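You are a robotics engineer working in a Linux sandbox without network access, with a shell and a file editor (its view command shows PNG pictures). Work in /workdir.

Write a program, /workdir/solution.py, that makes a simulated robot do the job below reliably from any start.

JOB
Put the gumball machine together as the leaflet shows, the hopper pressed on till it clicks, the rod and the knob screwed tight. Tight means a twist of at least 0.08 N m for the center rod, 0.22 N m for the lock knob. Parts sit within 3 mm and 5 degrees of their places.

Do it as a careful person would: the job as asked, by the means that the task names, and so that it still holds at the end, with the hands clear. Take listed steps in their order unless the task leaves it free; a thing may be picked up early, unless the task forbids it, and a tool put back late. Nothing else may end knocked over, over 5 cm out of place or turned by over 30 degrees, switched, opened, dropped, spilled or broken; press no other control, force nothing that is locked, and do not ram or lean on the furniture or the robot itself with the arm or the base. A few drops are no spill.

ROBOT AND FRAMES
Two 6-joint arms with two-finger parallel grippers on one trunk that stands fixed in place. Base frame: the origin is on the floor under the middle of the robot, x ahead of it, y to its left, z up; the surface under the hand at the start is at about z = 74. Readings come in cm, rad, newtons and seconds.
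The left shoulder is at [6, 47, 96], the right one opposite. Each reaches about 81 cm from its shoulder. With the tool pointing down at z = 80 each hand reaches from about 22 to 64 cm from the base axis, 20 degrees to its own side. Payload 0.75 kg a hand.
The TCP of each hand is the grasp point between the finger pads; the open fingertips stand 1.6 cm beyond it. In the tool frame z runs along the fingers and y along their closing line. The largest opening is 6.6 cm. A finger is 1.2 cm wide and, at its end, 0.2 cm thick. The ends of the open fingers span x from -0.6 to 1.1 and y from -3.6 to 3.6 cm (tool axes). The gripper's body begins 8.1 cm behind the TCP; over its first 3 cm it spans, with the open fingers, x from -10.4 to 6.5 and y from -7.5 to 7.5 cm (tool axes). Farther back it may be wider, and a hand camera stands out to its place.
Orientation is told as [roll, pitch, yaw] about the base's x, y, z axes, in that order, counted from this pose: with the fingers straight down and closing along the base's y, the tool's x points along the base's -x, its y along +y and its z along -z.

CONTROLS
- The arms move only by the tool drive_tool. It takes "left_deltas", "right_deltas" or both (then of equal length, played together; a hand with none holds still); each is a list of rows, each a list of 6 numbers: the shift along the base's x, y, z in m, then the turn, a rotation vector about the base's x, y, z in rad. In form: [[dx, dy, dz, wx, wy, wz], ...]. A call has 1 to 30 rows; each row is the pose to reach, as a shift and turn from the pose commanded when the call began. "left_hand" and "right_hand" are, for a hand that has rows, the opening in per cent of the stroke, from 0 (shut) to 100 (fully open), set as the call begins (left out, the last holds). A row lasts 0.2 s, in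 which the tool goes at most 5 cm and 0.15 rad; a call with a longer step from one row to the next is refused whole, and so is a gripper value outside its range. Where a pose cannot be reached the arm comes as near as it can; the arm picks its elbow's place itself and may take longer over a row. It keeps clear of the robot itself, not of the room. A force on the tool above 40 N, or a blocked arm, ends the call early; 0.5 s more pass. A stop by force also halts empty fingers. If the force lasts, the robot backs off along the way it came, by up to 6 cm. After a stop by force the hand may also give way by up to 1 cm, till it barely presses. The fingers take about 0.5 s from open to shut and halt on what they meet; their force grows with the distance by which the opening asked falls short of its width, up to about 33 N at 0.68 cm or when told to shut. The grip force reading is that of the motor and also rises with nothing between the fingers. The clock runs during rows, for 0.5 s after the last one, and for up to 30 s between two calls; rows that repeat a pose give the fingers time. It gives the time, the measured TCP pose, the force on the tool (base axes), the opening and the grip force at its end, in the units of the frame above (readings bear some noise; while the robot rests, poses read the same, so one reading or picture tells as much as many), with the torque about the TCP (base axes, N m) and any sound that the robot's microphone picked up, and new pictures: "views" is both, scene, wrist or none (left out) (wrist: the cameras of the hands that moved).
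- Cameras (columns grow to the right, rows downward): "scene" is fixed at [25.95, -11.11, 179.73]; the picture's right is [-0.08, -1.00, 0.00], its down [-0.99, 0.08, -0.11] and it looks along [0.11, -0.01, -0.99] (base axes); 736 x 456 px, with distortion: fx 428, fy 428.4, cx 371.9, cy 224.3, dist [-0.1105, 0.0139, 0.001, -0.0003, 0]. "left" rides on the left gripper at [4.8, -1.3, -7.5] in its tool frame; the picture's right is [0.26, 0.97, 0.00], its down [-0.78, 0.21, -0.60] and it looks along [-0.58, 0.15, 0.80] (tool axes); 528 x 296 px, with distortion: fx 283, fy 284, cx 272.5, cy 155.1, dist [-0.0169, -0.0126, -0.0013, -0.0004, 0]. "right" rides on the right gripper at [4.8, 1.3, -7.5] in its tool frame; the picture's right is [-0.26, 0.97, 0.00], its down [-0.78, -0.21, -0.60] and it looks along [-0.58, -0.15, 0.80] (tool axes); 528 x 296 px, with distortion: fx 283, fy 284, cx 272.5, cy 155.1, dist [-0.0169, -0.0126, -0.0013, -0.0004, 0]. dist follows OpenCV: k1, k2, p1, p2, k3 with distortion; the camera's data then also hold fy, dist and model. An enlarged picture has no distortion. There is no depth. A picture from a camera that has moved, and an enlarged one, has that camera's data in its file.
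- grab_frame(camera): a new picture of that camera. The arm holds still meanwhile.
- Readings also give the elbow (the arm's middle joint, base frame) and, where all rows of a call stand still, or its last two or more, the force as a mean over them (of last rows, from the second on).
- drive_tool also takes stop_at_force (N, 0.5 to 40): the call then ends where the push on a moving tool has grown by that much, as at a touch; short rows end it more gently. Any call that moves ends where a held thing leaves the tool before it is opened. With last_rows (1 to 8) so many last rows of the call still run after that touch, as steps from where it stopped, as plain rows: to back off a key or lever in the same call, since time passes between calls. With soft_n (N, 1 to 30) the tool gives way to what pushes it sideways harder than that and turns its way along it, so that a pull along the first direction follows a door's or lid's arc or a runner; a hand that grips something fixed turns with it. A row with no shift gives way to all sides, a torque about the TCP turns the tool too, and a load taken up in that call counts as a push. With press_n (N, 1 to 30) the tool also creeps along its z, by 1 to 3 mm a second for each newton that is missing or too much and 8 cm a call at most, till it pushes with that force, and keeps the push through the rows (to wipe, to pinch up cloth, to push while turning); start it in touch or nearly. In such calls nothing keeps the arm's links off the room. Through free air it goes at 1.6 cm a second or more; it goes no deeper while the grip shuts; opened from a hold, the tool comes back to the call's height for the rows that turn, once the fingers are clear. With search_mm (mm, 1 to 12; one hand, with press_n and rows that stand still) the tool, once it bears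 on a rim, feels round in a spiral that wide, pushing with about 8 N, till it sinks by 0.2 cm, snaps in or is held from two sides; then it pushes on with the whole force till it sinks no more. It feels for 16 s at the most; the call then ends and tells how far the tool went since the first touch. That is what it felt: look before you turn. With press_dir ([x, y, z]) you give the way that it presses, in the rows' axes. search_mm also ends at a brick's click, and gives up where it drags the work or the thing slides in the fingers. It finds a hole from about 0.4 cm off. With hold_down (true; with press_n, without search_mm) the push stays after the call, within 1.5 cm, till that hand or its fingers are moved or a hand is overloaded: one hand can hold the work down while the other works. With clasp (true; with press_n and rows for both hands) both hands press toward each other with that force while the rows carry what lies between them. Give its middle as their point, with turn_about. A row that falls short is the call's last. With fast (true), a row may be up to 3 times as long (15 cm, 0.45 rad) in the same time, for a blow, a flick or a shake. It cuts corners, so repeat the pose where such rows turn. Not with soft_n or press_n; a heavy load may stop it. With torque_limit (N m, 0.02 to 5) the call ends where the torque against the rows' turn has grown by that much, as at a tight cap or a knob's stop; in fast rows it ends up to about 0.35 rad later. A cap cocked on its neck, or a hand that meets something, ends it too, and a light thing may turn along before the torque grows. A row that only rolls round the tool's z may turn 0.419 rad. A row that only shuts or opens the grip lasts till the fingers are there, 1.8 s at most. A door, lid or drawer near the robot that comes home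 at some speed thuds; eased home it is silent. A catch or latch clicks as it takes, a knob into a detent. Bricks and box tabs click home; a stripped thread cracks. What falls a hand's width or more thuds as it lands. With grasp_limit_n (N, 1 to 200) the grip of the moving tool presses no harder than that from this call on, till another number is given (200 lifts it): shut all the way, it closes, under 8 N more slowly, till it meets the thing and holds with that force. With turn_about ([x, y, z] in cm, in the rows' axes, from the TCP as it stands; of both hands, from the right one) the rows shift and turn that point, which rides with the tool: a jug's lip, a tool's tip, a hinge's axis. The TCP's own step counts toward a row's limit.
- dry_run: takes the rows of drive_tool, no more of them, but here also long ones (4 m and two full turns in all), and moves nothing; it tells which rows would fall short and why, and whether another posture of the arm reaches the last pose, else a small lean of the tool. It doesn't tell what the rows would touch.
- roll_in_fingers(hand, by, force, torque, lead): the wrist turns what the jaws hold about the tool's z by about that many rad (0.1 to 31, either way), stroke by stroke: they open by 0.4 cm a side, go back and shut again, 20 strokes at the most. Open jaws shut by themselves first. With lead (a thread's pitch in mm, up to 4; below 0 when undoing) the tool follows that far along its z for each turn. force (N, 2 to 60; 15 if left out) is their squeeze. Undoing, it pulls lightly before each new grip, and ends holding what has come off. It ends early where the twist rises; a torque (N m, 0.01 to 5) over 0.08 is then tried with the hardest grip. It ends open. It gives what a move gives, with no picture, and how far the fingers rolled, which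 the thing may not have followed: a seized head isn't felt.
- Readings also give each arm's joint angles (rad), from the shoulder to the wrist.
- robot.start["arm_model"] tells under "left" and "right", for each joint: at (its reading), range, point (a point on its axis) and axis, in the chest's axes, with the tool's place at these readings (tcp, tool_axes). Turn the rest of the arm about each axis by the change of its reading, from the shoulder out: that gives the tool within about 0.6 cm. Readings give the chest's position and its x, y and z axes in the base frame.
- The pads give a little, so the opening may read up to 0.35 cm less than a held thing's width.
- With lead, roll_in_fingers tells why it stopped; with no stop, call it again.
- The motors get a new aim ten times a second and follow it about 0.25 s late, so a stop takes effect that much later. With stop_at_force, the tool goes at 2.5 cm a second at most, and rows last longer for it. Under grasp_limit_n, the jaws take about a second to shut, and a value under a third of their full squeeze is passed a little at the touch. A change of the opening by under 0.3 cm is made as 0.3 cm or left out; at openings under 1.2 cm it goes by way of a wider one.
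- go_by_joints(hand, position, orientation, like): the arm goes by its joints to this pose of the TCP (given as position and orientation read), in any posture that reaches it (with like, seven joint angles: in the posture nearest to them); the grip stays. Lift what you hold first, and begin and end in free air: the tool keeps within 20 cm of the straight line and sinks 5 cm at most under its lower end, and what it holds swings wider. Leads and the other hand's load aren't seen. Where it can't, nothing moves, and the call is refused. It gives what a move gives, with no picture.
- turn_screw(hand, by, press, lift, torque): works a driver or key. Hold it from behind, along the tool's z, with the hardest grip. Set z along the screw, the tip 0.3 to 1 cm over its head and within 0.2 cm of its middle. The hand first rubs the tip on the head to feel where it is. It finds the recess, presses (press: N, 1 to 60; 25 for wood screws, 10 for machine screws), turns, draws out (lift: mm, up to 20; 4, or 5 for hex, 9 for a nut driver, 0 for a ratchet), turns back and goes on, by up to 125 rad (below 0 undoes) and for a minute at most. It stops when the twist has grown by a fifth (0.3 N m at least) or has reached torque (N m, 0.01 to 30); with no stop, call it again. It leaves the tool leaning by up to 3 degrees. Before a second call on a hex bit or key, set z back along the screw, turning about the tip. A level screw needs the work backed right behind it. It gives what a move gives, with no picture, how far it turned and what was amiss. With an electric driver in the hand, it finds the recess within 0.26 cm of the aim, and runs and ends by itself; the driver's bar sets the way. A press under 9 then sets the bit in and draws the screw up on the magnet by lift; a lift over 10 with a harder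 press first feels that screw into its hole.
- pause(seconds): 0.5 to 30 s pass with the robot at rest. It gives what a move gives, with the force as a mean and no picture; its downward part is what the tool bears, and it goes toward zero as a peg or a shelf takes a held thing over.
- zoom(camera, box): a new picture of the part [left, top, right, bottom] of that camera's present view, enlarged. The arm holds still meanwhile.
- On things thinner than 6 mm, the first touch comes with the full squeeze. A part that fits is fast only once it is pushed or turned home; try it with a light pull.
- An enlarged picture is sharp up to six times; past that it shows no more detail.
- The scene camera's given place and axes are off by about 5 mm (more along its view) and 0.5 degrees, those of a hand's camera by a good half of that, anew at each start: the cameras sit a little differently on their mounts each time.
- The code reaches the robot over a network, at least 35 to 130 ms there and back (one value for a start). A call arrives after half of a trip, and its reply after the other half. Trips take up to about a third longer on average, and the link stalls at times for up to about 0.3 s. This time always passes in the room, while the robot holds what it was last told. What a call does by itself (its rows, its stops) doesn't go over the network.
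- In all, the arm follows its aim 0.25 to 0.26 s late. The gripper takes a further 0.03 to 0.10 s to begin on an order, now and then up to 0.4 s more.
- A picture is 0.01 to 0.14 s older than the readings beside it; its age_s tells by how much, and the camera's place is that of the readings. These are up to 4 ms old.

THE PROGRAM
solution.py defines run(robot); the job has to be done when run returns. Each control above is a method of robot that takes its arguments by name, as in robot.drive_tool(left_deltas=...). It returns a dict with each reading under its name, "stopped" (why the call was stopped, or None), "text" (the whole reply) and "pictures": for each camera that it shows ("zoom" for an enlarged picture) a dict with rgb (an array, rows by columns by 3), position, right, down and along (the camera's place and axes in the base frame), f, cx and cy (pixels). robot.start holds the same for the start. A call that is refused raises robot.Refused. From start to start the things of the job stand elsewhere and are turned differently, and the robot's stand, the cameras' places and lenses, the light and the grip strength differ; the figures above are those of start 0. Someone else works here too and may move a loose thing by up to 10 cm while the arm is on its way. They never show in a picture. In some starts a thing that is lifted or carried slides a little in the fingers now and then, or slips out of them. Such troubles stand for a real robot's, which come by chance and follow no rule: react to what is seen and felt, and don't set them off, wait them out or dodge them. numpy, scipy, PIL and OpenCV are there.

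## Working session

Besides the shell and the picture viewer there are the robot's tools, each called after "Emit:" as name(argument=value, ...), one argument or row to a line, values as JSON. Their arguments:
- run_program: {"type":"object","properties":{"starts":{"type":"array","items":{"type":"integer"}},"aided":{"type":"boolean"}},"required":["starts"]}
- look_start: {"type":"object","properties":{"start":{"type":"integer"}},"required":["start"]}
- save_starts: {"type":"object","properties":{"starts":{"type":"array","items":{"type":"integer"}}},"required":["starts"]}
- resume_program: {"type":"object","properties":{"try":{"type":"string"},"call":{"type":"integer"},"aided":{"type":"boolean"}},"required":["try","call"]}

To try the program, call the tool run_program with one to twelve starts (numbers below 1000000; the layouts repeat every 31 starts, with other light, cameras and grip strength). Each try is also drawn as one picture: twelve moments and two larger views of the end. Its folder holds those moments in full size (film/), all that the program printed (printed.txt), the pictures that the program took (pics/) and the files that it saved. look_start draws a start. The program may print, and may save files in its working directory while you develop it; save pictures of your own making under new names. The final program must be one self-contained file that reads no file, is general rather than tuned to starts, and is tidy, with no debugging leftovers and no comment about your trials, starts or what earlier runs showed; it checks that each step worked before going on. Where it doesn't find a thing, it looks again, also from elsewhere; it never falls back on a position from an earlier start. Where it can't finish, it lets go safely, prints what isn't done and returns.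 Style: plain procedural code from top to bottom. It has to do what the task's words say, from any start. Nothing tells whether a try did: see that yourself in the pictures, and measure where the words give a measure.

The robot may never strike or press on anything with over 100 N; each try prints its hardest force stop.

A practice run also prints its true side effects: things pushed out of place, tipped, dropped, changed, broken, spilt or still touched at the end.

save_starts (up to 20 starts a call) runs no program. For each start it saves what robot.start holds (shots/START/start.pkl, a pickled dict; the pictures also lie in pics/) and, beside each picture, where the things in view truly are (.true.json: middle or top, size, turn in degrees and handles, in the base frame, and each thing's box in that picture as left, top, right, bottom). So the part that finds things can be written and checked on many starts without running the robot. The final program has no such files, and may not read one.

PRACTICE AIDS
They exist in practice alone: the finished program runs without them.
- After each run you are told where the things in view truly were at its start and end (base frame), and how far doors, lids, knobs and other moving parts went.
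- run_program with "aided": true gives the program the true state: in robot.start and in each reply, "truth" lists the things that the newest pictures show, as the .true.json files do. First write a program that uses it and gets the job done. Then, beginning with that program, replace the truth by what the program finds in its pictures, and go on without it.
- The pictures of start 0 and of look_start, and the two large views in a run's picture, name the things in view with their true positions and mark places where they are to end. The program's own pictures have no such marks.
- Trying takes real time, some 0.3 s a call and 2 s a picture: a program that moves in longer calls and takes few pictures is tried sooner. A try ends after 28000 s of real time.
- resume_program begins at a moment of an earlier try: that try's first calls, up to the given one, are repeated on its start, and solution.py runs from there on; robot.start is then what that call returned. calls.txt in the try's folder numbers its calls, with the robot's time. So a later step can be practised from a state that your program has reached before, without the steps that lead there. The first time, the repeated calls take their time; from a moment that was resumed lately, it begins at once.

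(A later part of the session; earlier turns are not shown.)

```bash
cd /workdir; cat src/e_moving.py src/f_handling.py
```

```text
# ---------------------------------------------------------------- moving

SPAN = 59.7
FULL_OPENING = 6.6
SLACK = np.array([0.0035, 0.014, 0.008, 0.0045, 0.0045, 0.0045])
BACK_OFF = np.array([0.015, 0.05, 0.03, 0.03, 0.03, 0.03])
BODIES = {"base": (5.0, 5.0, 0.3, 9.0), "cup": (2.5, 2.4, 0, 3.8), "mechanism": (2.8, 1.9, 0, 4.5), "hopper": (5.2, 5.2, 0, 5.0),
          "wheel": (0, 0, 3.4, 2.5), "plate": (0, 0, 3.4, 1.6), "rod": (0, 0, 0.8, 11.0), "globe": (0, 0, 6.0, 9.6),
          "ring": (0, 0, 4.4, 1.2), "lid": (0, 0, 4.85, 3.1), "knob": (0, 0, 1.4, 2.1), "stand": (2.6, 2.6, 0, 2.5)}
PLINTH = (6.4, 6.4, 0, 1.1)
TOLLS = dict.fromkeys(BODIES, 5.0) | {"rod": 20.0, "globe": 8.0, "hopper": 7.0}
HAND_POINTS = np.vstack([np.mgrid[-3:3:3j, -7.5:7.5:7j, -12:-8.1:2j].reshape(3, -1).T,
                         np.mgrid[3:6.8:2j, -3.5:3.5:3j, -11:-7.3:2j].reshape(3, -1).T,
                         np.mgrid[-10.4:-5:3j, -4:4:4j, -11:-8.1:2j].reshape(3, -1).T,
                         np.mgrid[-14:-11:2j, -4:4:4j, -16:-11:2j].reshape(3, -1).T,
                         np.mgrid[-4:4:3j, -4:4:3j, -26:-14:4j].reshape(3, -1).T])


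class Trouble(Exception):
    pass


def hand_points(width):
    fingers = [(x, side * (width / 2 + y), z) for side in (1, -1) for z, x0, x1, thick in
               ((1.5, -0.15, 0.85, 0.2), (0, -0.7, 1.2, 0.85), (-1.6, -1.3, 1.5, 1.55), (-3.3, -1.9, 1.8, 2.3), (-5.3, -2.7, 3.2, 2.9))
               for x in (x0, x1) for y in (0, thick)]
    return np.vstack([HAND_POINTS, fingers])


def arm_points(hand, tool, points):
    """These points of the tool, and points on the underside of the forearm, when the tool has this pose."""
    joints, wrist = joints_for(hand, tool), SHOULDER[hand] + wrist_of(hand, tool)
    axes = turn([0, 0, joints[0]])
    elbow = SHOULDER[hand] + axes @ turn([0, joints[1], 0]) @ LINKS[1]
    line = np.linspace(wrist, elbow, 8) - 4.5 * UP
    return np.vstack([apply(tool, points), line + 3.5 * axes[:, 1], line, line - 3.5 * axes[:, 1]])


def obstacles(world, without=(), fixed=()):
    """The things that stand in the room, each as its pose, the rounded box about it and the cost of moving it away."""
    names = [name for name in BODIES if name in world["local"] and name not in without and world["parent"][name] not in HANDS]
    movable = set(loose(world)) - {*fixed, *world["stuck"]}
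    return ([(*body_of(name, placed(world, name)), TOLLS[name] if name in movable else np.inf) for name in names]
            + [(placed(world, "base"), PLINTH, np.inf) for name in names if name == "base"])


def tipped(place):
    return tilt_of(place) > 0.5


def top_of(name, place):
    return apply(place, MESHES[name]["points"])[:, 2].max()


def body_of(name, place):
    """A part's pose and the rounded box about it. For a part that lies tipped over that is an upright drum."""
    if tipped(place):
        return pose([*apply(place, MESHES[name]["middle"])[:2], TABLE_Z]), (0, 0, MESHES[name]["radius"], top_of(name, place) - TABLE_Z)
    return place, BODIES[name]


def loose(world):
    return [name for name in SEATS if world["parent"][name] == "table"]


def machine(world):
    return ["base"] + [name for name in SEATS if world["parent"][name] in MESHES]


def sideways_gap(thing, points):
    place, (x, y, radius, _) = thing[:2]
    local = np.abs((points[..., :2] - place[:2, 3]) @ turn([0, 0, yaw_of(place)])[:2, :2]) - [x, y]
    return np.linalg.norm(np.maximum(local, 0), axis=-1) + np.minimum(local.max(-1), 0) - radius


def gap_to(thing, points):
    return np.maximum(sideways_gap(thing, points), points[..., 2] - thing[0][2, 3] - thing[1][3]).min(-1)


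def clearance(world, things, points):
    """The least distance from these points to the things and to what leans behind the parts."""
    return min([(world["back"] + 0.3 * (points[:, 2] - TABLE_Z) - points[:, 0]).min()] + [gap_to(thing, points) for thing in things])


def in_reach(hand, tool, span=SPAN):
    """Tells whether the joints allow this pose, and whether the hand stays clear of the robot's own stand in it."""
    joints, axis = joints_for(hand, tool), tool[:3, 3] - np.outer([0, 8, 14], tool[:3, 2])
    return (22 < length(wrist_of(hand, tool)) < span and joints[1] < 1.215 + 0.03 * (span - SPAN) and abs(joints[3]) < 1.2
            and 0.2 < joints[4] < 2.1 and abs(joints[5]) < 2.6 and ((axis[:, 0] > [21, 25.6, 22.5]) | (axis[:, 2] > [87, 93, 88])).all())


def heading(hand, point):
    return float(np.arctan2(point[1] - SHOULDER[hand][1], point[0] - SHOULDER[hand][0]))


def raised(t, height):
    return pose(UP * height) @ t


def joints_to(world, hand, goal):
    """The joint readings at which the tool truly is at the goal; a goal that is too far is drawn in."""
    goal = goal @ inverse(world["local"][hand])
    wrist = wrist_of(hand, goal)
    too_far = max(1 - np.sqrt(max((SPAN + 0.3) ** 2 - wrist[2] ** 2, 1)) / length(wrist[:2]), 0)
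    return joints_for(hand, pose(-too_far * wrist * [1, 1, 0]) @ goal) - world["offsets"][hand]


def percent(width):
    return float(np.clip(100 * width / FULL_OPENING, 0, 100))


def fine_path(hand, aims, scale):
    """These joint aims, without the first, and with more put in where a step would be too long for one row."""
    path = []
    for before, after in zip(aims, aims[1:]):
        step = difference(forward(hand, after)[0], forward(hand, before)[0])
        path += list(np.linspace(before, after, 2 + int(max(length(step[:3]) / 4.5, length(step[3:]) / 0.135) / scale))[1:])
    return path


def drive(world, hand, aims, width=None, **options):
    """Plays a list of joint aims as rows, passing over those that the arm can't quite reach."""
    if width is not None:
        options[hand + "_hand"] = percent(width)
    for _ in range(14):
        aims, start = fine_path(hand, [world["aim"][hand]] + aims, 3 if options.get("fast") else 1), forward(hand, world["aim"][hand])[0]
        rows = [(difference(forward(hand, aim)[0], start) * [0.01, 0.01, 0.01, 1, 1, 1]).tolist() for aim in aims[:22]]
        reply = call(world, "drive_tool", **{hand + "_deltas": rows}, **options)
        short = re.search(r"out of reach.*?row (\d+)", reply["text"])
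        done = int(short[1]) if short else len(rows)
        world["aim"][hand], aims = aims[done - 1], aims[done:]
        if short or reply["stopped"]:
            world["aim"][hand] = joints_for(hand, world["read"][hand]) + world["bias"][hand]
            fix_aim(world, hand)
        check_grip(world, hand, reply)
        if reply["stopped"] or not aims:
            return dict(reply, short=bool(short))
    raise Trouble(f"the {hand} hand can't reach where it should")


def check_grip(world, hand, reply):
    name = world["held"].get(hand)
    if name and ("left the tool" in str(reply["stopped"]) or opening(world, hand) < 0.5 * world["width"]):
        del world["held"][hand]
        over_seat = length((placed(world, name) - placed(world, "base"))[:2, 3]) < 6 and SEATS[name][0] in machine(world)
        hang(world, name, SEATS[name][0] if over_seat else "table")
        raise astray(world, name, "slipped out of the fingers")


def astray(world, name, how):
    """Notes that a part has to be looked for, and gives the trouble to raise."""
    world["astray"].add(name)
    return Trouble(f"the {name} {how}")


def fix_aim(world, hand):
    """Has the robot command exactly the pose that this program takes for the commanded one, if it can."""
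    aim = forward(hand, world["aim"][hand])[0]
    with suppress(world["robot"].Refused):
        call(world, "go_by_joints", hand=hand, position=aim[:3, 3].tolist(),
             orientation=Rotation.from_matrix(aim[:3, :3] @ DOWN).as_euler("xyz").tolist())


def glide(world, hand, goals, pace=3.5, free=True, **options):
    """Goes along straight lines through the goals.

    Each joint is led by the slack that its friction makes. A stretched arm is given time to lift its load.
    """
    joints, here, aims = joints_for(hand, world["read"][hand]), placed(world, hand), []
    for goal in goals:
        step, first, last = difference(goal, here), joints_to(world, hand, here), joints_to(world, hand, goal)
        lifting = (first[1] - last[1]) / 0.025 * (hand in world["held"]) * ramp(first[1], 0.5, 0.9)
        count = 1 + int(max(length(step[:3]) / pace, np.abs(last - first).max() / 0.12, length(step[3:]) / 0.12, lifting))
        shares = np.arange(1, count + 1) / count
        if goal is goals[-1]:
            shares = np.r_[shares[:-1], 1 - np.array([0.45, 0.15, 0, 0]) / count]
        for share in shares:
            rot = forward(hand, first + share * (last - first) + world["offsets"][hand])[0] @ world["local"][hand]
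            after = joints_to(world, hand, pose(here[:3, 3] + share * step[:3], rot[:3, :3]))
            world["way"][hand] = np.where(np.abs(after - joints) > 0.002, np.sign(after - joints), world["way"][hand])
            joints = after
            aims.append(joints + world["bias"][hand] + SLACK * world["way"][hand])
        here = goal
    reply = drive(world, hand, aims, **options)
    if reply["stopped"]:
        raise Trouble(f"the {hand} hand was stopped on its way")
    if free and not reply["short"]:
        world["bias"][hand] = world["bias"][hand] + 0.8 * (joints - joints_for(hand, world["read"][hand]))


def settle(world, hand, goal, point, tolerance, tries=8, scale=1.0):
    """Brings a point of the tool close to where the goal has it, coming each time from above and from the same side."""
    for attempt in range(tries):
        joints = joints_to(world, hand, goal)
        way = np.where(joints_to(world, hand, raised(goal, -1)) - joints > 1e-3, 1.0, -1.0)
        way[[0, 3, 5]] = -1
        rest = joints + world["bias"][hand] + SLACK * way
        world["way"][hand] = way
        if drive(world, hand, [rest - way * BACK_OFF * scale * share for share in (1, 1, 1, 0.6, 0.3, 0.1, 0, 0)])["short"]:
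            break
        world["bias"][hand] = world["bias"][hand] + (0.9 if attempt == 0 else 0.5) * (joints - joints_for(hand, world["read"][hand]))
        miss = apply(placed(world, hand), point) - apply(goal, point)
        if max(length(miss[:2]) / tolerance, abs(miss[2]) / max(2 * tolerance, 0.12)) < max(1, (attempt - 1) / 2):
            break


def carried_points(world, hand):
    """Points of a hand and of what it holds, in the tool's frame."""
    points = hand_points(opening(world, hand))
    if hand in world["held"]:
        points = np.vstack([points, apply(inverse(placed(world, hand)), outline(world, world["held"][hand]))])
    return points


def travel(world, hand, goal, **options):
    """Goes up, over everything that stands on the way, and down to the goal."""
    if OUTWARD[hand] * heading(hand, placed(world, hand)[:3, 3]) > 0.65:
        glide(world, hand, [side_pose(hand)], pace=4.2)
    here, points, things = placed(world, hand), carried_points(world, hand), obstacles(world)
    first, last = joints_to(world, hand, here), joints_to(world, hand, goal)
    height = min(here[2, 3], goal[2, 3])
    for share in np.linspace(0, 1, 25):
        level = pose((here[:3, 3] + share * (goal[:3, 3] - here[:3, 3])) * [1, 1, 0], forward(hand, first + share * (last - first))[0][:3, :3])
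        while height < 112:
            spots = arm_points(hand, raised(level, height), points)
            if min([spots[:, 2].min() - TABLE_Z] + [gap_to(thing, spots) for thing in things]) > 2.2:
                break
            height += 0.5
    goals = [raised(end, height - end[2, 3]) for end in (here, goal) if end[2, 3] < height - 0.3]
    if here[2, 3] >= height - 0.3 and goals and length(difference(goal, here)[:2]) < 0.5:
        goals = []
    glide(world, hand, goals + [goal], **options)


def side_pose(hand, swing=0.43):
    return pose(SHOULDER[hand], yaw=OUTWARD[hand] * swing) @ pose([26.4, 0, 10], DOWN)


def park(world, hand):
    """Takes a hand to the side, and swings the arm out so far that it hides none of the work from the camera above."""
    eye, here, goals = camera_pose(world["lens"]["scene"])[:3, 3], placed(world, hand), []
    for swing in (0.43, 0.75, 1.05, 1.35):
        goals.append(side_pose(hand, swing))
        points = arm_points(hand, goals[-1], HAND_POINTS)
        shadow = eye + (points - eye) * (eye[2] - TABLE_Z) / (eye[2] - points[:, 2:])
        if not ((shadow[:, 0] > 27) & (OUTWARD[hand] * shadow[:, 1] < 53)).any():
            break
    if length(difference(goals[-1], here)[:3]) > 4:
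        glide(world, hand, [raised(here, max(104 - here[2, 3], 0))] + goals, pace=4.2)
        fix_aim(world, hand)


def set_fingers(world, hand, width, rows=4, **options):
    return drive(world, hand, [world["aim"][hand]] * rows, width, **options)


def calibrate(world, hand):
    """Finds how the hand's camera sits, from the fingers in its own pictures."""
    for width in (FULL_OPENING, 3.0):
        set_fingers(world, hand, width)
        tips = [(x, y * (width / 2 + 2), z) for x, z in ((-1.5, 2), (2, -1)) for y in (1, -1)]
        observe(world, snap(world, hand, apply(placed(world, hand), tips)), hand)
    set_fingers(world, hand, FULL_OPENING)


def view_pose(world, hand, name, yaw):
    """A free pose from which the hand's camera has a part in view, with the hand turned as near to this yaw as it can."""
    middle, things, points = apply(placed(world, name), MESHES[name]["middle"]), obstacles(world), hand_points(FULL_OPENING)
    nearest = 13 + 1.3 * MESHES[name]["radius"]
    towards = heading(hand, middle)
    yaws = towards + np.linspace(-2.4, 2.4, 17)
    choices = [(abs(wrap(way - yaw)) + 3 * lean + extra / 6, way, lean, nearest + extra)
               for way in np.r_[yaw, yaws] for lean in (0, 0.15, 0.3, 0.45) for extra in (0, 3, 6, 10, 15)]
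    for _, way, lean, distance in sorted(choices):
        rot = turn([0, 0, way]) @ turn([0, -lean, 0]) @ DOWN
        tool = pose(middle - rot @ (world["mount"][hand][:3, 3] + distance * np.array([-0.47, -0.1 * world["mount"][hand][1, 3], 0.87])), rot)
        if in_reach(hand, tool, SPAN - 1) and clearance(world, things, arm_points(hand, tool, points)) > 2.5:
            return tool
    raise Trouble(f"there is no place from which to look at the {name}")


# ---------------------------------------------------------------- picking up and putting down

# For each part: the height of the fingertips, the width between them, and for a part that is taken by its wall
# the wall's distance from the middle.
GRIPS = {"base": (6.2, 0.58, 4.91), "cup": (2.3, 4.8, 0), "mechanism": (3.3, 2.27, 0), "hopper": (1.8, 0.96, 0),
         "wheel": (1.2, 2.14, 0), "plate": (0.6, 3.4, 0), "rod": (4.6, 1.39, 0), "globe": (8.95, 0.3, 3.77),
         "ring": (0.35, 1.08, 3.86), "lid": (2.0, 3.17, 0), "knob": (0.35, 2.72, 0)}
LENGTHS = {"cup": 5.0, "mechanism": 5.5}
GRIP_STEPS = {"base": 4, "cup": 4, "mechanism": 4, "rod": 6}
TIP = np.array([0.1, 0, 1.5])


def grips(name):
    """The poses, in a part's frame, in which a tool can hold it."""
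    height, _, wall = GRIPS[name]
    count = GRIP_STEPS.get(name, 24)
    for lean in (0, 0.17, 0.33, 0.48, 0.62, 0.75, 0.82, 0.89):
        for yaw in np.arange(count) * 2 * np.pi / count:
            for side in ((0, 2.35, -2.35) if name == "cup" else (wall, -wall) if wall else (0,)):
                spot = turn([0, 0, yaw]) @ [0.8 * lean, side, height + 0.6 * lean]
                rot = turn([0, 0, yaw]) @ turn([0, -lean, 0]) @ DOWN
                if name == "mechanism":
                    spot[1] = 0.96 if lengthwise(rot) else 0.39
                if name != "base" or spot[1] > -1:
                    yield pose(spot - rot @ TIP, rot)


def low_grips(name, place):
    """The grips for a part that lies tipped over at this place: those that can stand it up, and those from straight above."""
    towards = np.arctan2(place[1, 2], place[0, 2])
    for yaw in (towards, towards + np.pi):
        for lean in (-0.64, -0.48, -0.32, -0.16, 0, 0.17, 0.33, 0.48, 0.65, 0.82):
            rot = turn([0, 0, yaw]) @ turn([0, -lean, 0]) @ DOWN
            spot = apply(place, TIPPINGS[name][0]) + 0.6 * rot[:, 2]
            grip = inverse(place) @ pose(np.maximum(spot, [-np.inf, -np.inf, TABLE_Z + 0.55]) - rot @ TIP, rot)
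            if stands_up(grip) or lean == 0:
                yield grip


def stands_up(grip):
    return grip[2, 2] < -0.58 and grip[2, 0] < 0.72


def lengthwise(grip):
    return abs(grip[0, 1]) > 0.7


def grip_width(name, grip):
    if name == "cup" and abs(inverse(grip)[1, 3]) > 1:
        return 0.21
    return LENGTHS[name] if name in LENGTHS and lengthwise(grip) else GRIPS[name][1]


def open_width(name, grip):
    return min(grip_width(name, grip) + (3.2 if name == "rod" else 2.1), FULL_OPENING)


def look_at(world, hand, name, extra=1.0, share=0.85):
    """Tells whether a hand's camera sees a part with this share of the merit that leaves no doubt."""
    return observe(world, snap(world, hand, outline(world, name, extra)), name, share * SURE_MERIT[name])


def expect(world, hand, name, extra=1.0, share=0.85):
    if not look_at(world, hand, name, extra, share):
        raise astray(world, name, "isn't where it was")


def square_up_cup(world, hand):
    """The cup is only a little longer than wide. Tells from near by which way it lies, and whether that is as thought."""
    view, thought = snap(world, hand, outline(world, "cup", 0.5)), world["local"]["cup"]
    merits = []
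    for local in (thought, thought @ pose(yaw=np.pi / 2)):
        set_frame(world, "cup", world["parent"]["cup"], local, [0.2, 0.2, 0.03, 0.003, 0.003, 0.03])
        fit = measure(world, view, "cup")
        merits.append(fit["merit"] if fit else 0)
    print("   cup merits", merits)  # DBG
    if merits[0] + 0.02 > merits[1]:
        world["local"]["cup"] = thought
    return merits[0] + 0.02 > merits[1]


def grasp(world, name, hand, grip):
    """Looks at a part on the way down to it, and shuts the fingers on it with this grip."""
    width, lying = grip_width(name, grip), tipped(placed(world, name))
    over = lambda height: pose(height * (UP if lying else placed(world, name)[:3, 2])) @ placed(world, name) @ grip
    above = top_of(name, placed(world, name)) - apply(over(0), TIP)[2] + 1.7
    park(world, HANDS[hand == "left"])
    yaw = yaw_of(over(0) @ pose(rot=DOWN)) + (0, 0, 0.7, -0.7)[world["mishaps"] % 4]
    travel(world, hand, view_pose(world, hand, name, yaw), width=FULL_OPENING, grasp_limit_n=200)
    loosen(world, name, [0.3, 0.3, 0, 0.02 * lying, 0.02 * lying, 0.03])
    expect(world, hand, name, extra=3.0)
    expect(world, hand, name, share=1.0)
    if name == "cup" and not lying and not square_up_cup(world, hand):
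        raise Trouble("the cup lies the other way round")
    travel(world, hand, over(above))
    expect(world, hand, name)
    set_fingers(world, hand, open_width(name, grip), 2)
    settle(world, hand, over(above), TIP, 0.25, 2)
    glide(world, hand, [over(0.3)], pace=1.0)
    expect(world, hand, name, share=0.7)
    settle(world, hand, over(0), TIP, 0.08, 8, 0.7)
    print("   pick miss", (difference(placed(world, hand), placed(world, name) @ grip) * [10, 10, 10, 57, 57, 57]).round(1))  # DBG
    set_fingers(world, hand, 0, 6, grasp_limit_n=200)
    print("   width", name, opening(world, hand))  # DBG
    if not max(width - 0.45, 0.5 * width) < opening(world, hand) < width + 0.35:
        raise astray(world, name, "didn't come between the fingers")


def pick(world, name, hand, grip):
    """Takes a part with this grip, lifts it a little and looks how it sits in the fingers."""
    grasp(world, name, hand, grip)
    if name in loose(world):
        world["taken from"] = placed(world, name)
    take_along(world, hand, name, grip)
    goal = raised(placed(world, hand), 4)
    glide(world, hand, [goal], pace=1.5)
    if placed(world, hand)[2, 3] < goal[2, 3] - 1.3:
        glide(world, hand, [goal])
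    if not observe_held(world, hand, snap(world, hand, outline(world, name, 1.5))):
        raise Trouble(f"the {name} doesn't show in the fingers")


def observe_held(world, hand, view):
    """Learns from a hand's own picture how it holds its part. That has slid if it fits clearly better somewhere else."""
    name, doubt = world["held"][hand], world["doubt"].copy()
    near = measure(world, view, name)
    loosen_grip(world, hand, 4)
    far = measure(world, view, name)
    if not (near and far and far["count"] > max(60, 0.8 * near["count"])
            and far["merit"] > near["merit"] * (near["surprise"] < 40) + (0.1 if name == "globe" else 0.07)):
        world["doubt"] = doubt
    else: print("   SLID", name, view["camera"], round(near["merit"], 2), round(far["merit"], 2), (far["step"] * [10, 10, 10, 57, 57, 57]).round(1))  # DBG
    return observe(world, view, name)


def take_along(world, hand, name, grip):
    """Hangs a part on the hand whose fingers have just shut on it and drawn it to their middle."""
    local = inverse(placed(world, hand)) @ placed(world, name)
    local[1, 3] -= apply(local @ grip, TIP)[1]
    set_frame(world, name, hand, local, np.zeros(6))
    world["held"][hand], world["width"] = name, opening(world, hand)
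    loosen_grip(world, hand, 1.5)


def loosen_grip(world, hand, scale):
    """Allows for the held part having slid or swung between the fingers."""
    name = world["held"][hand]
    local, carry = world["local"][name], np.eye(6)
    carry[:3, 3:] = np.cross(np.eye(3), local[:3, 3] - TIP).T
    spread = scale * np.array([0.13, 0.06, 0.13, 0.06 if GRIPS[name][2] else 0.025, 0.05, 0.04])
    spread[3:] *= 0.25 if name == "knob" else 1
    spread[2] *= 2.5 if name == "rod" else 1
    change = np.kron(np.eye(2), local[:3, :3].T) @ carry * spread
    world["doubt"][SLOT[name], SLOT[name]] += change @ change.T


def let_go(world, hand, parent, spread):
    name = world["held"].pop(hand)
    hang(world, name, parent)
    loosen(world, name, spread)
    set_fingers(world, hand, opening(world, hand) + 1.1, 4)


def tool_for(world, hand, place):
    """The tool's pose that has the held part at this place."""
    return place @ inverse(world["local"][world["held"][hand]])


def put_down(world, hand, place):
    name = world["held"][hand]
    travel(world, hand, tool_for(world, hand, raised(place, 3)), grasp_limit_n=200)
    loosen_grip(world, hand, 0.5)
    observe_held(world, hand, snap(world, hand, outline(world, name, 1.5)))
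    settle(world, hand, tool_for(world, hand, raised(place, 0.3)), TIP, 0.3, 2)
    glide(world, hand, [tool_for(world, hand, raised(place, -0.25))], pace=0.3, free=False)
    let_go(world, hand, "table", np.zeros(6))
    step = difference(placed(world, name), place)
    place = inverse(placed(world, "table")) @ twist(step * [1, 1, 0, 0, 0, 1], place[:3, 3]) @ place
    set_frame(world, name, "table", place, [0.3, 0.3, 0, 0, 0, 0.06])
    draw_back(world, hand, name)


def draw_back(world, hand, name):
    """Takes a hand straight up until its fingertips are over a part."""
    rise = top_of(name, placed(world, name)) + 2 - apply(placed(world, hand), TIP)[2]
    if rise > 1:
        glide(world, hand, [raised(placed(world, hand), rise)], pace=1.2)
```

```bash
cd /workdir; cat src/f_planning.py; cat src/i_main.py
```

```text
# ---------------------------------------------------------------- making room and bringing things within reach

WORK_REACH = 51.5
MARGIN = 0.6
HAND_OVER = np.array([30.0, 0.0, TABLE_Z])
SPOTS = GRID[::5, ::5].reshape(-1, 3)
NO_LANE = np.zeros((0, 3))


def footprint(name, place, extra=0.0):
    """Points all over the ground that a part covers at this place."""
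    place, (x, y, radius, _) = (place, PLINTH) if name == "base" else body_of(name, place)
    angles = (np.arange(24) + 0.5) * np.pi / 12
    ways = np.column_stack([np.cos(angles), np.sin(angles), np.zeros(24)])
    rim = np.clip(ways * 1.6, -1, 1) * [x, y, 0] + ways * (radius + extra)
    return apply(place, np.vstack([rim, 0.65 * rim[::2], 0.3 * rim[::4]]))


def inside_area(world, points):
    cells = np.clip(np.round((points - GRID[0, 0])[..., :2] / CELL).astype(int), 0, np.array(GRID.shape[:2]) - 1)
    return world["area"][cells[..., 0], cells[..., 1]]


def from_shoulder(points, hand="right"):
    return np.linalg.norm(points[..., :2] - SHOULDER[hand][:2], axis=-1)


def room_for(name, hand, grip, place):
    """The points that an arm takes up when it grips a part at this place."""
    return arm_points(hand, place @ grip, hand_points(open_width(name, grip)))


def hindrance(world, things, points, margin=0.0):
    """What it costs to have these points clear: for the things that must be moved first, and for coming near others."""
    gaps = np.array([clearance(world, [], points)] + [gap_to(thing, points) for thing in things]) - margin
    tolls = np.array([np.inf] + [thing[2] for thing in things])
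    return tolls[gaps < 0.6].sum() + 0.5 * (3 - gaps[gaps >= 0.6].min(initial=3))


def grip_cost(world, things, name, hand, grip, place, margin=0.0):
    tool = place @ grip
    if not in_reach(hand, tool, SPAN - margin) or apply(tool, HAND_POINTS)[:, 2].min() < TABLE_Z + 1.6:
        return np.inf
    return (hindrance(world, things, room_for(name, hand, grip, place), margin) + 3 * tilt_of(grip @ pose(rot=DOWN))
            + 0.2 * abs(joints_for(hand, tool)[5]) + 0.15 * max(length(wrist_of(hand, tool)) - 56, 0))


def grip_choices(world, things, name, place, margin=0.0):
    """The ways to take a part at this place, best first, as (cost, hand, tool pose in the part's frame)."""
    choices = [(grip_cost(world, things, name, hand, grip, place, margin), hand, grip)
               for grip in (low_grips(name, place) if tipped(place) else grips(name)) for hand in HANDS]
    return sorted([choice for choice in choices if choice[0] < np.inf], key=lambda choice: choice[0])


def around(world, name, fixed=()):
    """What the hand has to keep clear of when it goes for a part."""
    return obstacles(world, machine(world) if name in machine(world) else [name], fixed)


def grown_machine(world, name):
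    """The room that the machine takes up by the time a part is due, at the site that is meant for it."""
    site = pose(world["shift"]) @ placed(world, "base")
    bodies = [BODIES["base"]] + [(5.2, 5.2, 0, 13.5)] * (name not in LOWER_PARTS) + [(0, 0, 6.0, ROD_TOP)] * (name in UPPER_PARTS)
    return [(site, body, np.inf) for body in bodies]


def plan_fitting(world, name, choices):
    """The cost of the best of these grips with which the right hand can fit a part, that grip, and the part's seat."""
    _, spot, count, _ = SEATS[name]
    site, best = grown_machine(world, name)[0][0], (np.inf, None, None)
    top = ROD_TOP + 1 if name in UPPER_PARTS else spot[2] + 5
    for cost, hand, grip in choices:
        upright, across = grip[2, 2] < -0.999, name not in LENGTHS or grip_width(name, grip) in (LENGTHS["cup"], GRIPS["mechanism"][1])
        if hand == "right" and across and stands_up(grip) and (upright or name not in ("cup", "mechanism", "globe")) and cost < best[0]:
            for yaw in np.arange(count) * 2 * np.pi / count:
                tool = raised(site @ pose(spot, yaw=yaw) @ grip, top - spot[2])
                total = (cost + 0.4 * abs(wrap(yaw_of(tool @ pose(rot=DOWN)) - 0.4)) + 0.1 * max(length(wrist_of(hand, tool)) - 57, 0))
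                if total < best[0] and in_reach(hand, tool, SPAN + 1.5):
                    best = (total, grip, pose(spot, yaw=yaw))
    return best


def effort(world, name, place, passes):
    """Roughly what it will cost to fit a part from this place, given the cost of having each hand pass it on."""
    choices = grip_choices(world, obstacles(world, machine(world) + [name]) + grown_machine(world, name), name, place, MARGIN)
    return min([plan_fitting(world, name, choices)[0]] + [cost + passes[hand] for cost, hand, grip in choices if stands_up(grip)])


def plan_place(world, name, choices, lane, fixed):
    """The cost, hand, grip and place for setting a part down off the lane, where it is handy for fitting."""
    things, size = obstacles(world, [name], fixed) + grown_machine(world, "cup"), BODIES[name][1] + BODIES[name][2]
    low = lane[lane[:, 2] < TABLE_Z + BODIES[name][3] + 1]
    spots = SPOTS[inside_area(world, SPOTS) > min(size, 4.5) - 0.7]
    spots = spots[np.linalg.norm(spots[:, None, :2] - low[:, :2], axis=2).min(1, initial=99) > 1.2 * size + 1.2]
    later = 3 * ramp(from_shoulder(spots), 55, 62) + 6 * ramp(from_shoulder(spots), 66, 74) * (not len(lane)) + 1.5 * ramp(np.linalg.norm(spots - things[-1][0][:3, 3], axis=1), 19, 11)
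    if name not in LOWER_PARTS:
        later += ramp(np.linalg.norm(spots - HAND_OVER, axis=1), 14, 6)
    guesses = later + sum(np.where(sideways_gap(thing, spots) < size + 1.2, thing[2], 0) for thing in things)
    plans, kinds, now = [], [], placed(world, name)
    for cost, hand, grip in choices:
        kinds.append((hand, round(grip[2, 0], 2), grip_width(name, grip)))
        rest = pose() if stands_up(grip) else pose(-now[:3, 3] * [1, 1, 0] - TABLE_Z * UP) @ now
        for swing in (0, 0.5, -0.5, 1.2, -1.2)[:(kinds.count(kinds[-1]) == 1) * (5 if tipped(now) else 3)]:
            ahead = pose(yaw=swing - yaw_of(rest @ grip @ pose(rot=DOWN))) @ rest
            able = [in_reach(hand, pose([SHOULDER[hand][0] + far, SHOULDER[hand][1], TABLE_Z]) @ ahead @ grip) for far in range(130)]
            reach = np.array(able)[from_shoulder(spots, hand).astype(int)]
            for k in [k for k in np.argsort(guesses) if reach[k] and guesses[k] < np.inf][:120:3]:
                place = pose(spots[k], yaw=heading(hand, spots[k])) @ ahead
                there = grip_cost(world, things, name, hand, grip, place) + hindrance(world, things, footprint(name, place, 0.6))
                plans.append((cost + there + later[k], hand, grip, place))
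    best, judged = (np.inf, None, None, None), []
    passes = {"left": 6, "right": 4} if len(lane) or fixed else {"left": 40, "right": 30 if "right" in [kind[0] for kind in kinds] else 4}
    for plan in sorted(plans, key=lambda plan: plan[0]):
        if plan[0] < best[0] and len(judged) < 25 and all(length((plan[3] - other)[:3, 3]) > 2 for other in judged):
            judged.append(plan[3])
            best = min(best, (plan[0] + effort(world, name, plan[3], passes), *plan[1:]), key=lambda plan: plan[0])
    return best


def make_room(world, points, lane, fixed):
    """Moves one loose part out of the room that these points take up. Tells whether any was in the way."""
    for name in loose(world):
        if name not in fixed and gap_to(body_of(name, placed(world, name)), points) < 0.6:
            relay(world, name, np.vstack([points, lane]), fixed)
            return True
    return False


def relay(world, name, lane=NO_LANE, fixed=()):
    """Moves a part to a handier place off the lane, after those that are in the way of that, or notes that it is stuck."""
    for _ in range(6):
        choices = grip_choices(world, around(world, name, fixed), name, placed(world, name))
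        cost, hand, grip, place = plan_place(world, name, choices, lane, fixed)
        if cost == np.inf:
            break
        print("   relay", name, round(cost, 1), hand, place[:2, 3], round(np.degrees(tilt_of(grip @ pose(rot=DOWN)))))  # DBG
        room = [room_for(name, hand, grip, end) for end in (placed(world, name), place)] + [footprint(name, place, 0.6)]
        if not make_room(world, np.vstack(room), lane, (*fixed, name)):
            pick(world, name, hand, grip)
            put_down(world, hand, raised(place, placed(world, "table")[2, 3] - TABLE_Z))
            review(world)
            world["stuck"].clear()
            return
    print("   stuck", name)  # DBG
    world["stuck"].add(name)


def fetch(world, name):
    """Gets a part into the right hand, with a grip that suits its seat."""
    for _ in range(6):
        choices = grip_choices(world, around(world, name), name, placed(world, name))
        cost, grip, world["seats"][name] = plan_fitting(world, name, choices)
        if grip is None or cost > choices[0][0] + 7 and name not in world["stuck"]:
            relay(world, name)
        elif not make_room(world, room_for(name, "right", grip, placed(world, name)), NO_LANE, (name,)):
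            print("   fetch", name, round(cost, 1), round(np.degrees(tilt_of(grip @ pose(rot=DOWN)))))  # DBG
            pick(world, name, "right", grip)
            return
    world["stuck"].clear()
    raise astray(world, name, "can't be brought within reach")


def plan_site(world):
    """The shift of the base after which the right hand can work upright over it and all parts can be reached."""
    base = placed(world, "base")
    sites = SPOTS[from_shoulder(SPOTS) < WORK_REACH - 0.7]
    shifts = sites[inside_area(world, sites[:, None] + 0.8 * footprint("base", base * ([1, 1, 1, 0]))).min(1) > 0] - base[:3, 3]
    if from_shoulder(base[:3, 3]) < WORK_REACH:
        shifts = np.vstack([np.zeros(3), shifts[np.linalg.norm(shifts, axis=1) > 2]])
    sites, lengths = base[:3, 3] + shifts, np.linalg.norm(shifts, axis=1)
    costs = (2 * (lengths > 0) + 0.1 * lengths + 0.2 * np.abs(from_shoulder(sites) - 48)
             + 8 * ramp(np.linalg.norm(sites - HAND_OVER, axis=1), 17, 8))
    for name in loose(world) + ["stand"]:
        place = placed(world, name)
        way = footprint(name, place) - np.linspace(0.1, 1, 10)[:, None, None, None] * shifts[:, None]
        gaps = gap_to((base, PLINTH), way).min(0)
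        toll = 100 if name in ("stand", "rod", *world["stuck"]) else TOLLS[name]
        costs += np.where((gaps < 1.2) & (lengths > 0), toll, 0) + 0.5 * ramp(gaps, 4, 1)
        if name != "stand":
            choices = [choice for margin in (MARGIN, 0) for choice in
                       grip_choices(world, obstacles(world, ["base", name]), name, place, margin)][:40]
            body = (5.2, 5.2, 0, 9.0 if name in LOWER_PARTS else 13.5)
            now = grip_choices(world, around(world, name), name, place)
            least = np.full(len(shifts), now[0][0] + 8 if now and name != "rod" else 50.0)
            for cost, hand, grip in choices:
                gaps = gap_to((base, body), room_for(name, hand, grip, place) - shifts[:, None])
                tight = 5 * (not in_reach(hand, place @ grip, SPAN - MARGIN)) + 5 * ramp(gaps, 2, 1)
                least = np.where(gaps > 1, np.minimum(least, cost + tight + 4 * (hand == "left")), least)
            costs += least
    return shifts[costs.argmin()]


def plan_slide(world, shift):
    """The hand and the grip that can slide the base farthest along this shift, and the places on the way."""
    base, things, best = placed(world, "base"), around(world, "base"), (np.inf,)
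    for _, hand, grip in grip_choices(world, things, "base", base):
        way = [pose(share * shift) @ base for share in np.linspace(0, 1, 11)]
        costs = np.maximum.accumulate([grip_cost(world, things, "base", hand, grip, place) for place in way])
        for tenths in range(1, 11):
            best = min(best, (costs[tenths] - 0.7 * tenths, hand, grip, way[:tenths + 1]), key=lambda plan: plan[0])
    if best[0] == np.inf:
        raise Trouble("no hand can slide the base")
    return best[1:]


def slide_base(world, hand, grip, shift):
    grasp(world, "base", hand, grip)
    start = placed(world, hand)
    goal = pose(shift) @ start
    glide(world, hand, [goal], pace=1.0, free=False)
    glide(world, hand, [pose(difference(goal, placed(world, hand))[:3] * [1, 1, 0]) @ goal], pace=0.7, free=False)
    glide(world, hand, [placed(world, hand)], free=False)
    set_fingers(world, hand, open_width("base", grip))
    world["local"]["base"] = pose(difference(placed(world, hand), start)[:3] * [1, 1, 0]) @ world["local"]["base"]
    glide(world, hand, [raised(placed(world, hand), 6)], pace=1.5)
    find(world, ["base"])


def bring_base(world):
    """Slides the base, which is too heavy to lift, to the site for the work."""
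    for _ in range(12):
        world["shift"] = shift = plan_site(world)
        if not shift.any():
            return
        lane = np.vstack([footprint("base", pose(share * shift) @ placed(world, "base"), 0.6) for share in np.linspace(0.1, 1, 10)])
        if not (make_room(world, lane, NO_LANE, ("rod",)) or keep_in_reach(world, (5.2, 5.2, 0, 9.0), lane)):
            hand, grip, way = plan_slide(world, shift)
            if not make_room(world, np.vstack([room_for("base", hand, grip, place) for place in way]), lane, ()):
                print("   slide", hand, shift, len(way), round(np.degrees(tilt_of(grip @ pose(rot=DOWN)))))  # DBG
                slide_base(world, hand, grip, (way[-1] - way[0])[:3, 3])
    raise Trouble("the base can't be brought within reach")


def keep_in_reach(world, body, lane=NO_LANE):
    """Moves one part that the machine would put out of reach if it had this size. Tells whether there was any."""
    for name in loose(world):
        things = obstacles(world, machine(world) + [name]) + [(grown_machine(world, name)[0][0], body, np.inf)]
        if (name not in LOWER_PARTS or body[3] <= 9) and name not in ("rod", *world["stuck"]):
            if not grip_choices(world, things, name, placed(world, name), MARGIN):
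                relay(world, name, lane)
                return True
    return False


def prepare(world, name):
    """Sees to it that the machine, grown by this part, will leave the later ones within reach."""
    if name == "cup":
        bring_base(world)
    for _ in range(6 * (name in ("hopper", "rod"))):
        if not keep_in_reach(world, (5.2, 5.2, 0, 13.5) if name == "hopper" else (0, 0, 6.0, ROD_TOP)):
            break


# ---------------------------------------------------------------- the job

def install(world, name):
    """Does one step of the leaflet, or what is left of it."""
    if name in loose(world) or not revisit(world, name):
        prepare(world, name)
        fetch(world, name)
        world["idle twists"], world["twists"] = [], [0.0] * 3
        mark(world, name + "_held")  # DBG
        insert(world, name)
        mark(world, name + "_in")  # DBG
        if name not in ("hopper", *THREADS):
            draw_back(world, "right", name)
        if not inspect(world, name):
            raise Trouble(f"the {name} doesn't sit in its place")
    if name in ("hopper", "wheel", "plate", "lid", "knob") and not latched(world):
        press_home(world, "lid" if name == "knob" else name)
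    if name in THREADS:
        screw_down(world, name)
    draw_back(world, "right", name)
    if name == "knob" and not latched(world):
        raise Trouble("the hopper has come loose")


def clear_hands(world):
    """Sets down what a hand still holds and takes the hands up and away."""
    for hand in HANDS:
        name = world["held"].get(hand)
        if name:
            glide(world, hand, [raised(placed(world, hand), 1 + SEATS[name][3])], pace=1.0)
            put_down(world, hand, world["taken from"])
        elif opening(world, hand) < FULL_OPENING - 1:
            set_fingers(world, hand, opening(world, hand) + 0.8)
        park(world, hand)


def assemble(world, todo):
    while todo:
        try:
            mark(world, todo[0])  # DBG
            clear_hands(world)
            review(world)
            install(world, todo[0])
            todo.pop(0)
            world["mishaps"] = 0
        except Trouble as trouble:
            world["mishaps"] += 1
            if world["mishaps"] > 5:
                raise
            print(f"{todo[0]}: {trouble}; trying again")
            for hand in HANDS:
                loosen(world, hand + " joints", 0.25 * world["mishaps"] * JOINT_ERRORS)


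def run(robot):
    world, todo = new_world(robot), list(SEATS)
    try:
        survey(world)
        assemble(world, todo)
        print("The gumball machine is put together.")
    except (Trouble, robot.Refused) as trouble:
        print(f"Stopped: {trouble}. Not done: {', '.join(todo)}.")
    for _ in range(3):
        with suppress(Trouble, robot.Refused):
            clear_hands(world)
```

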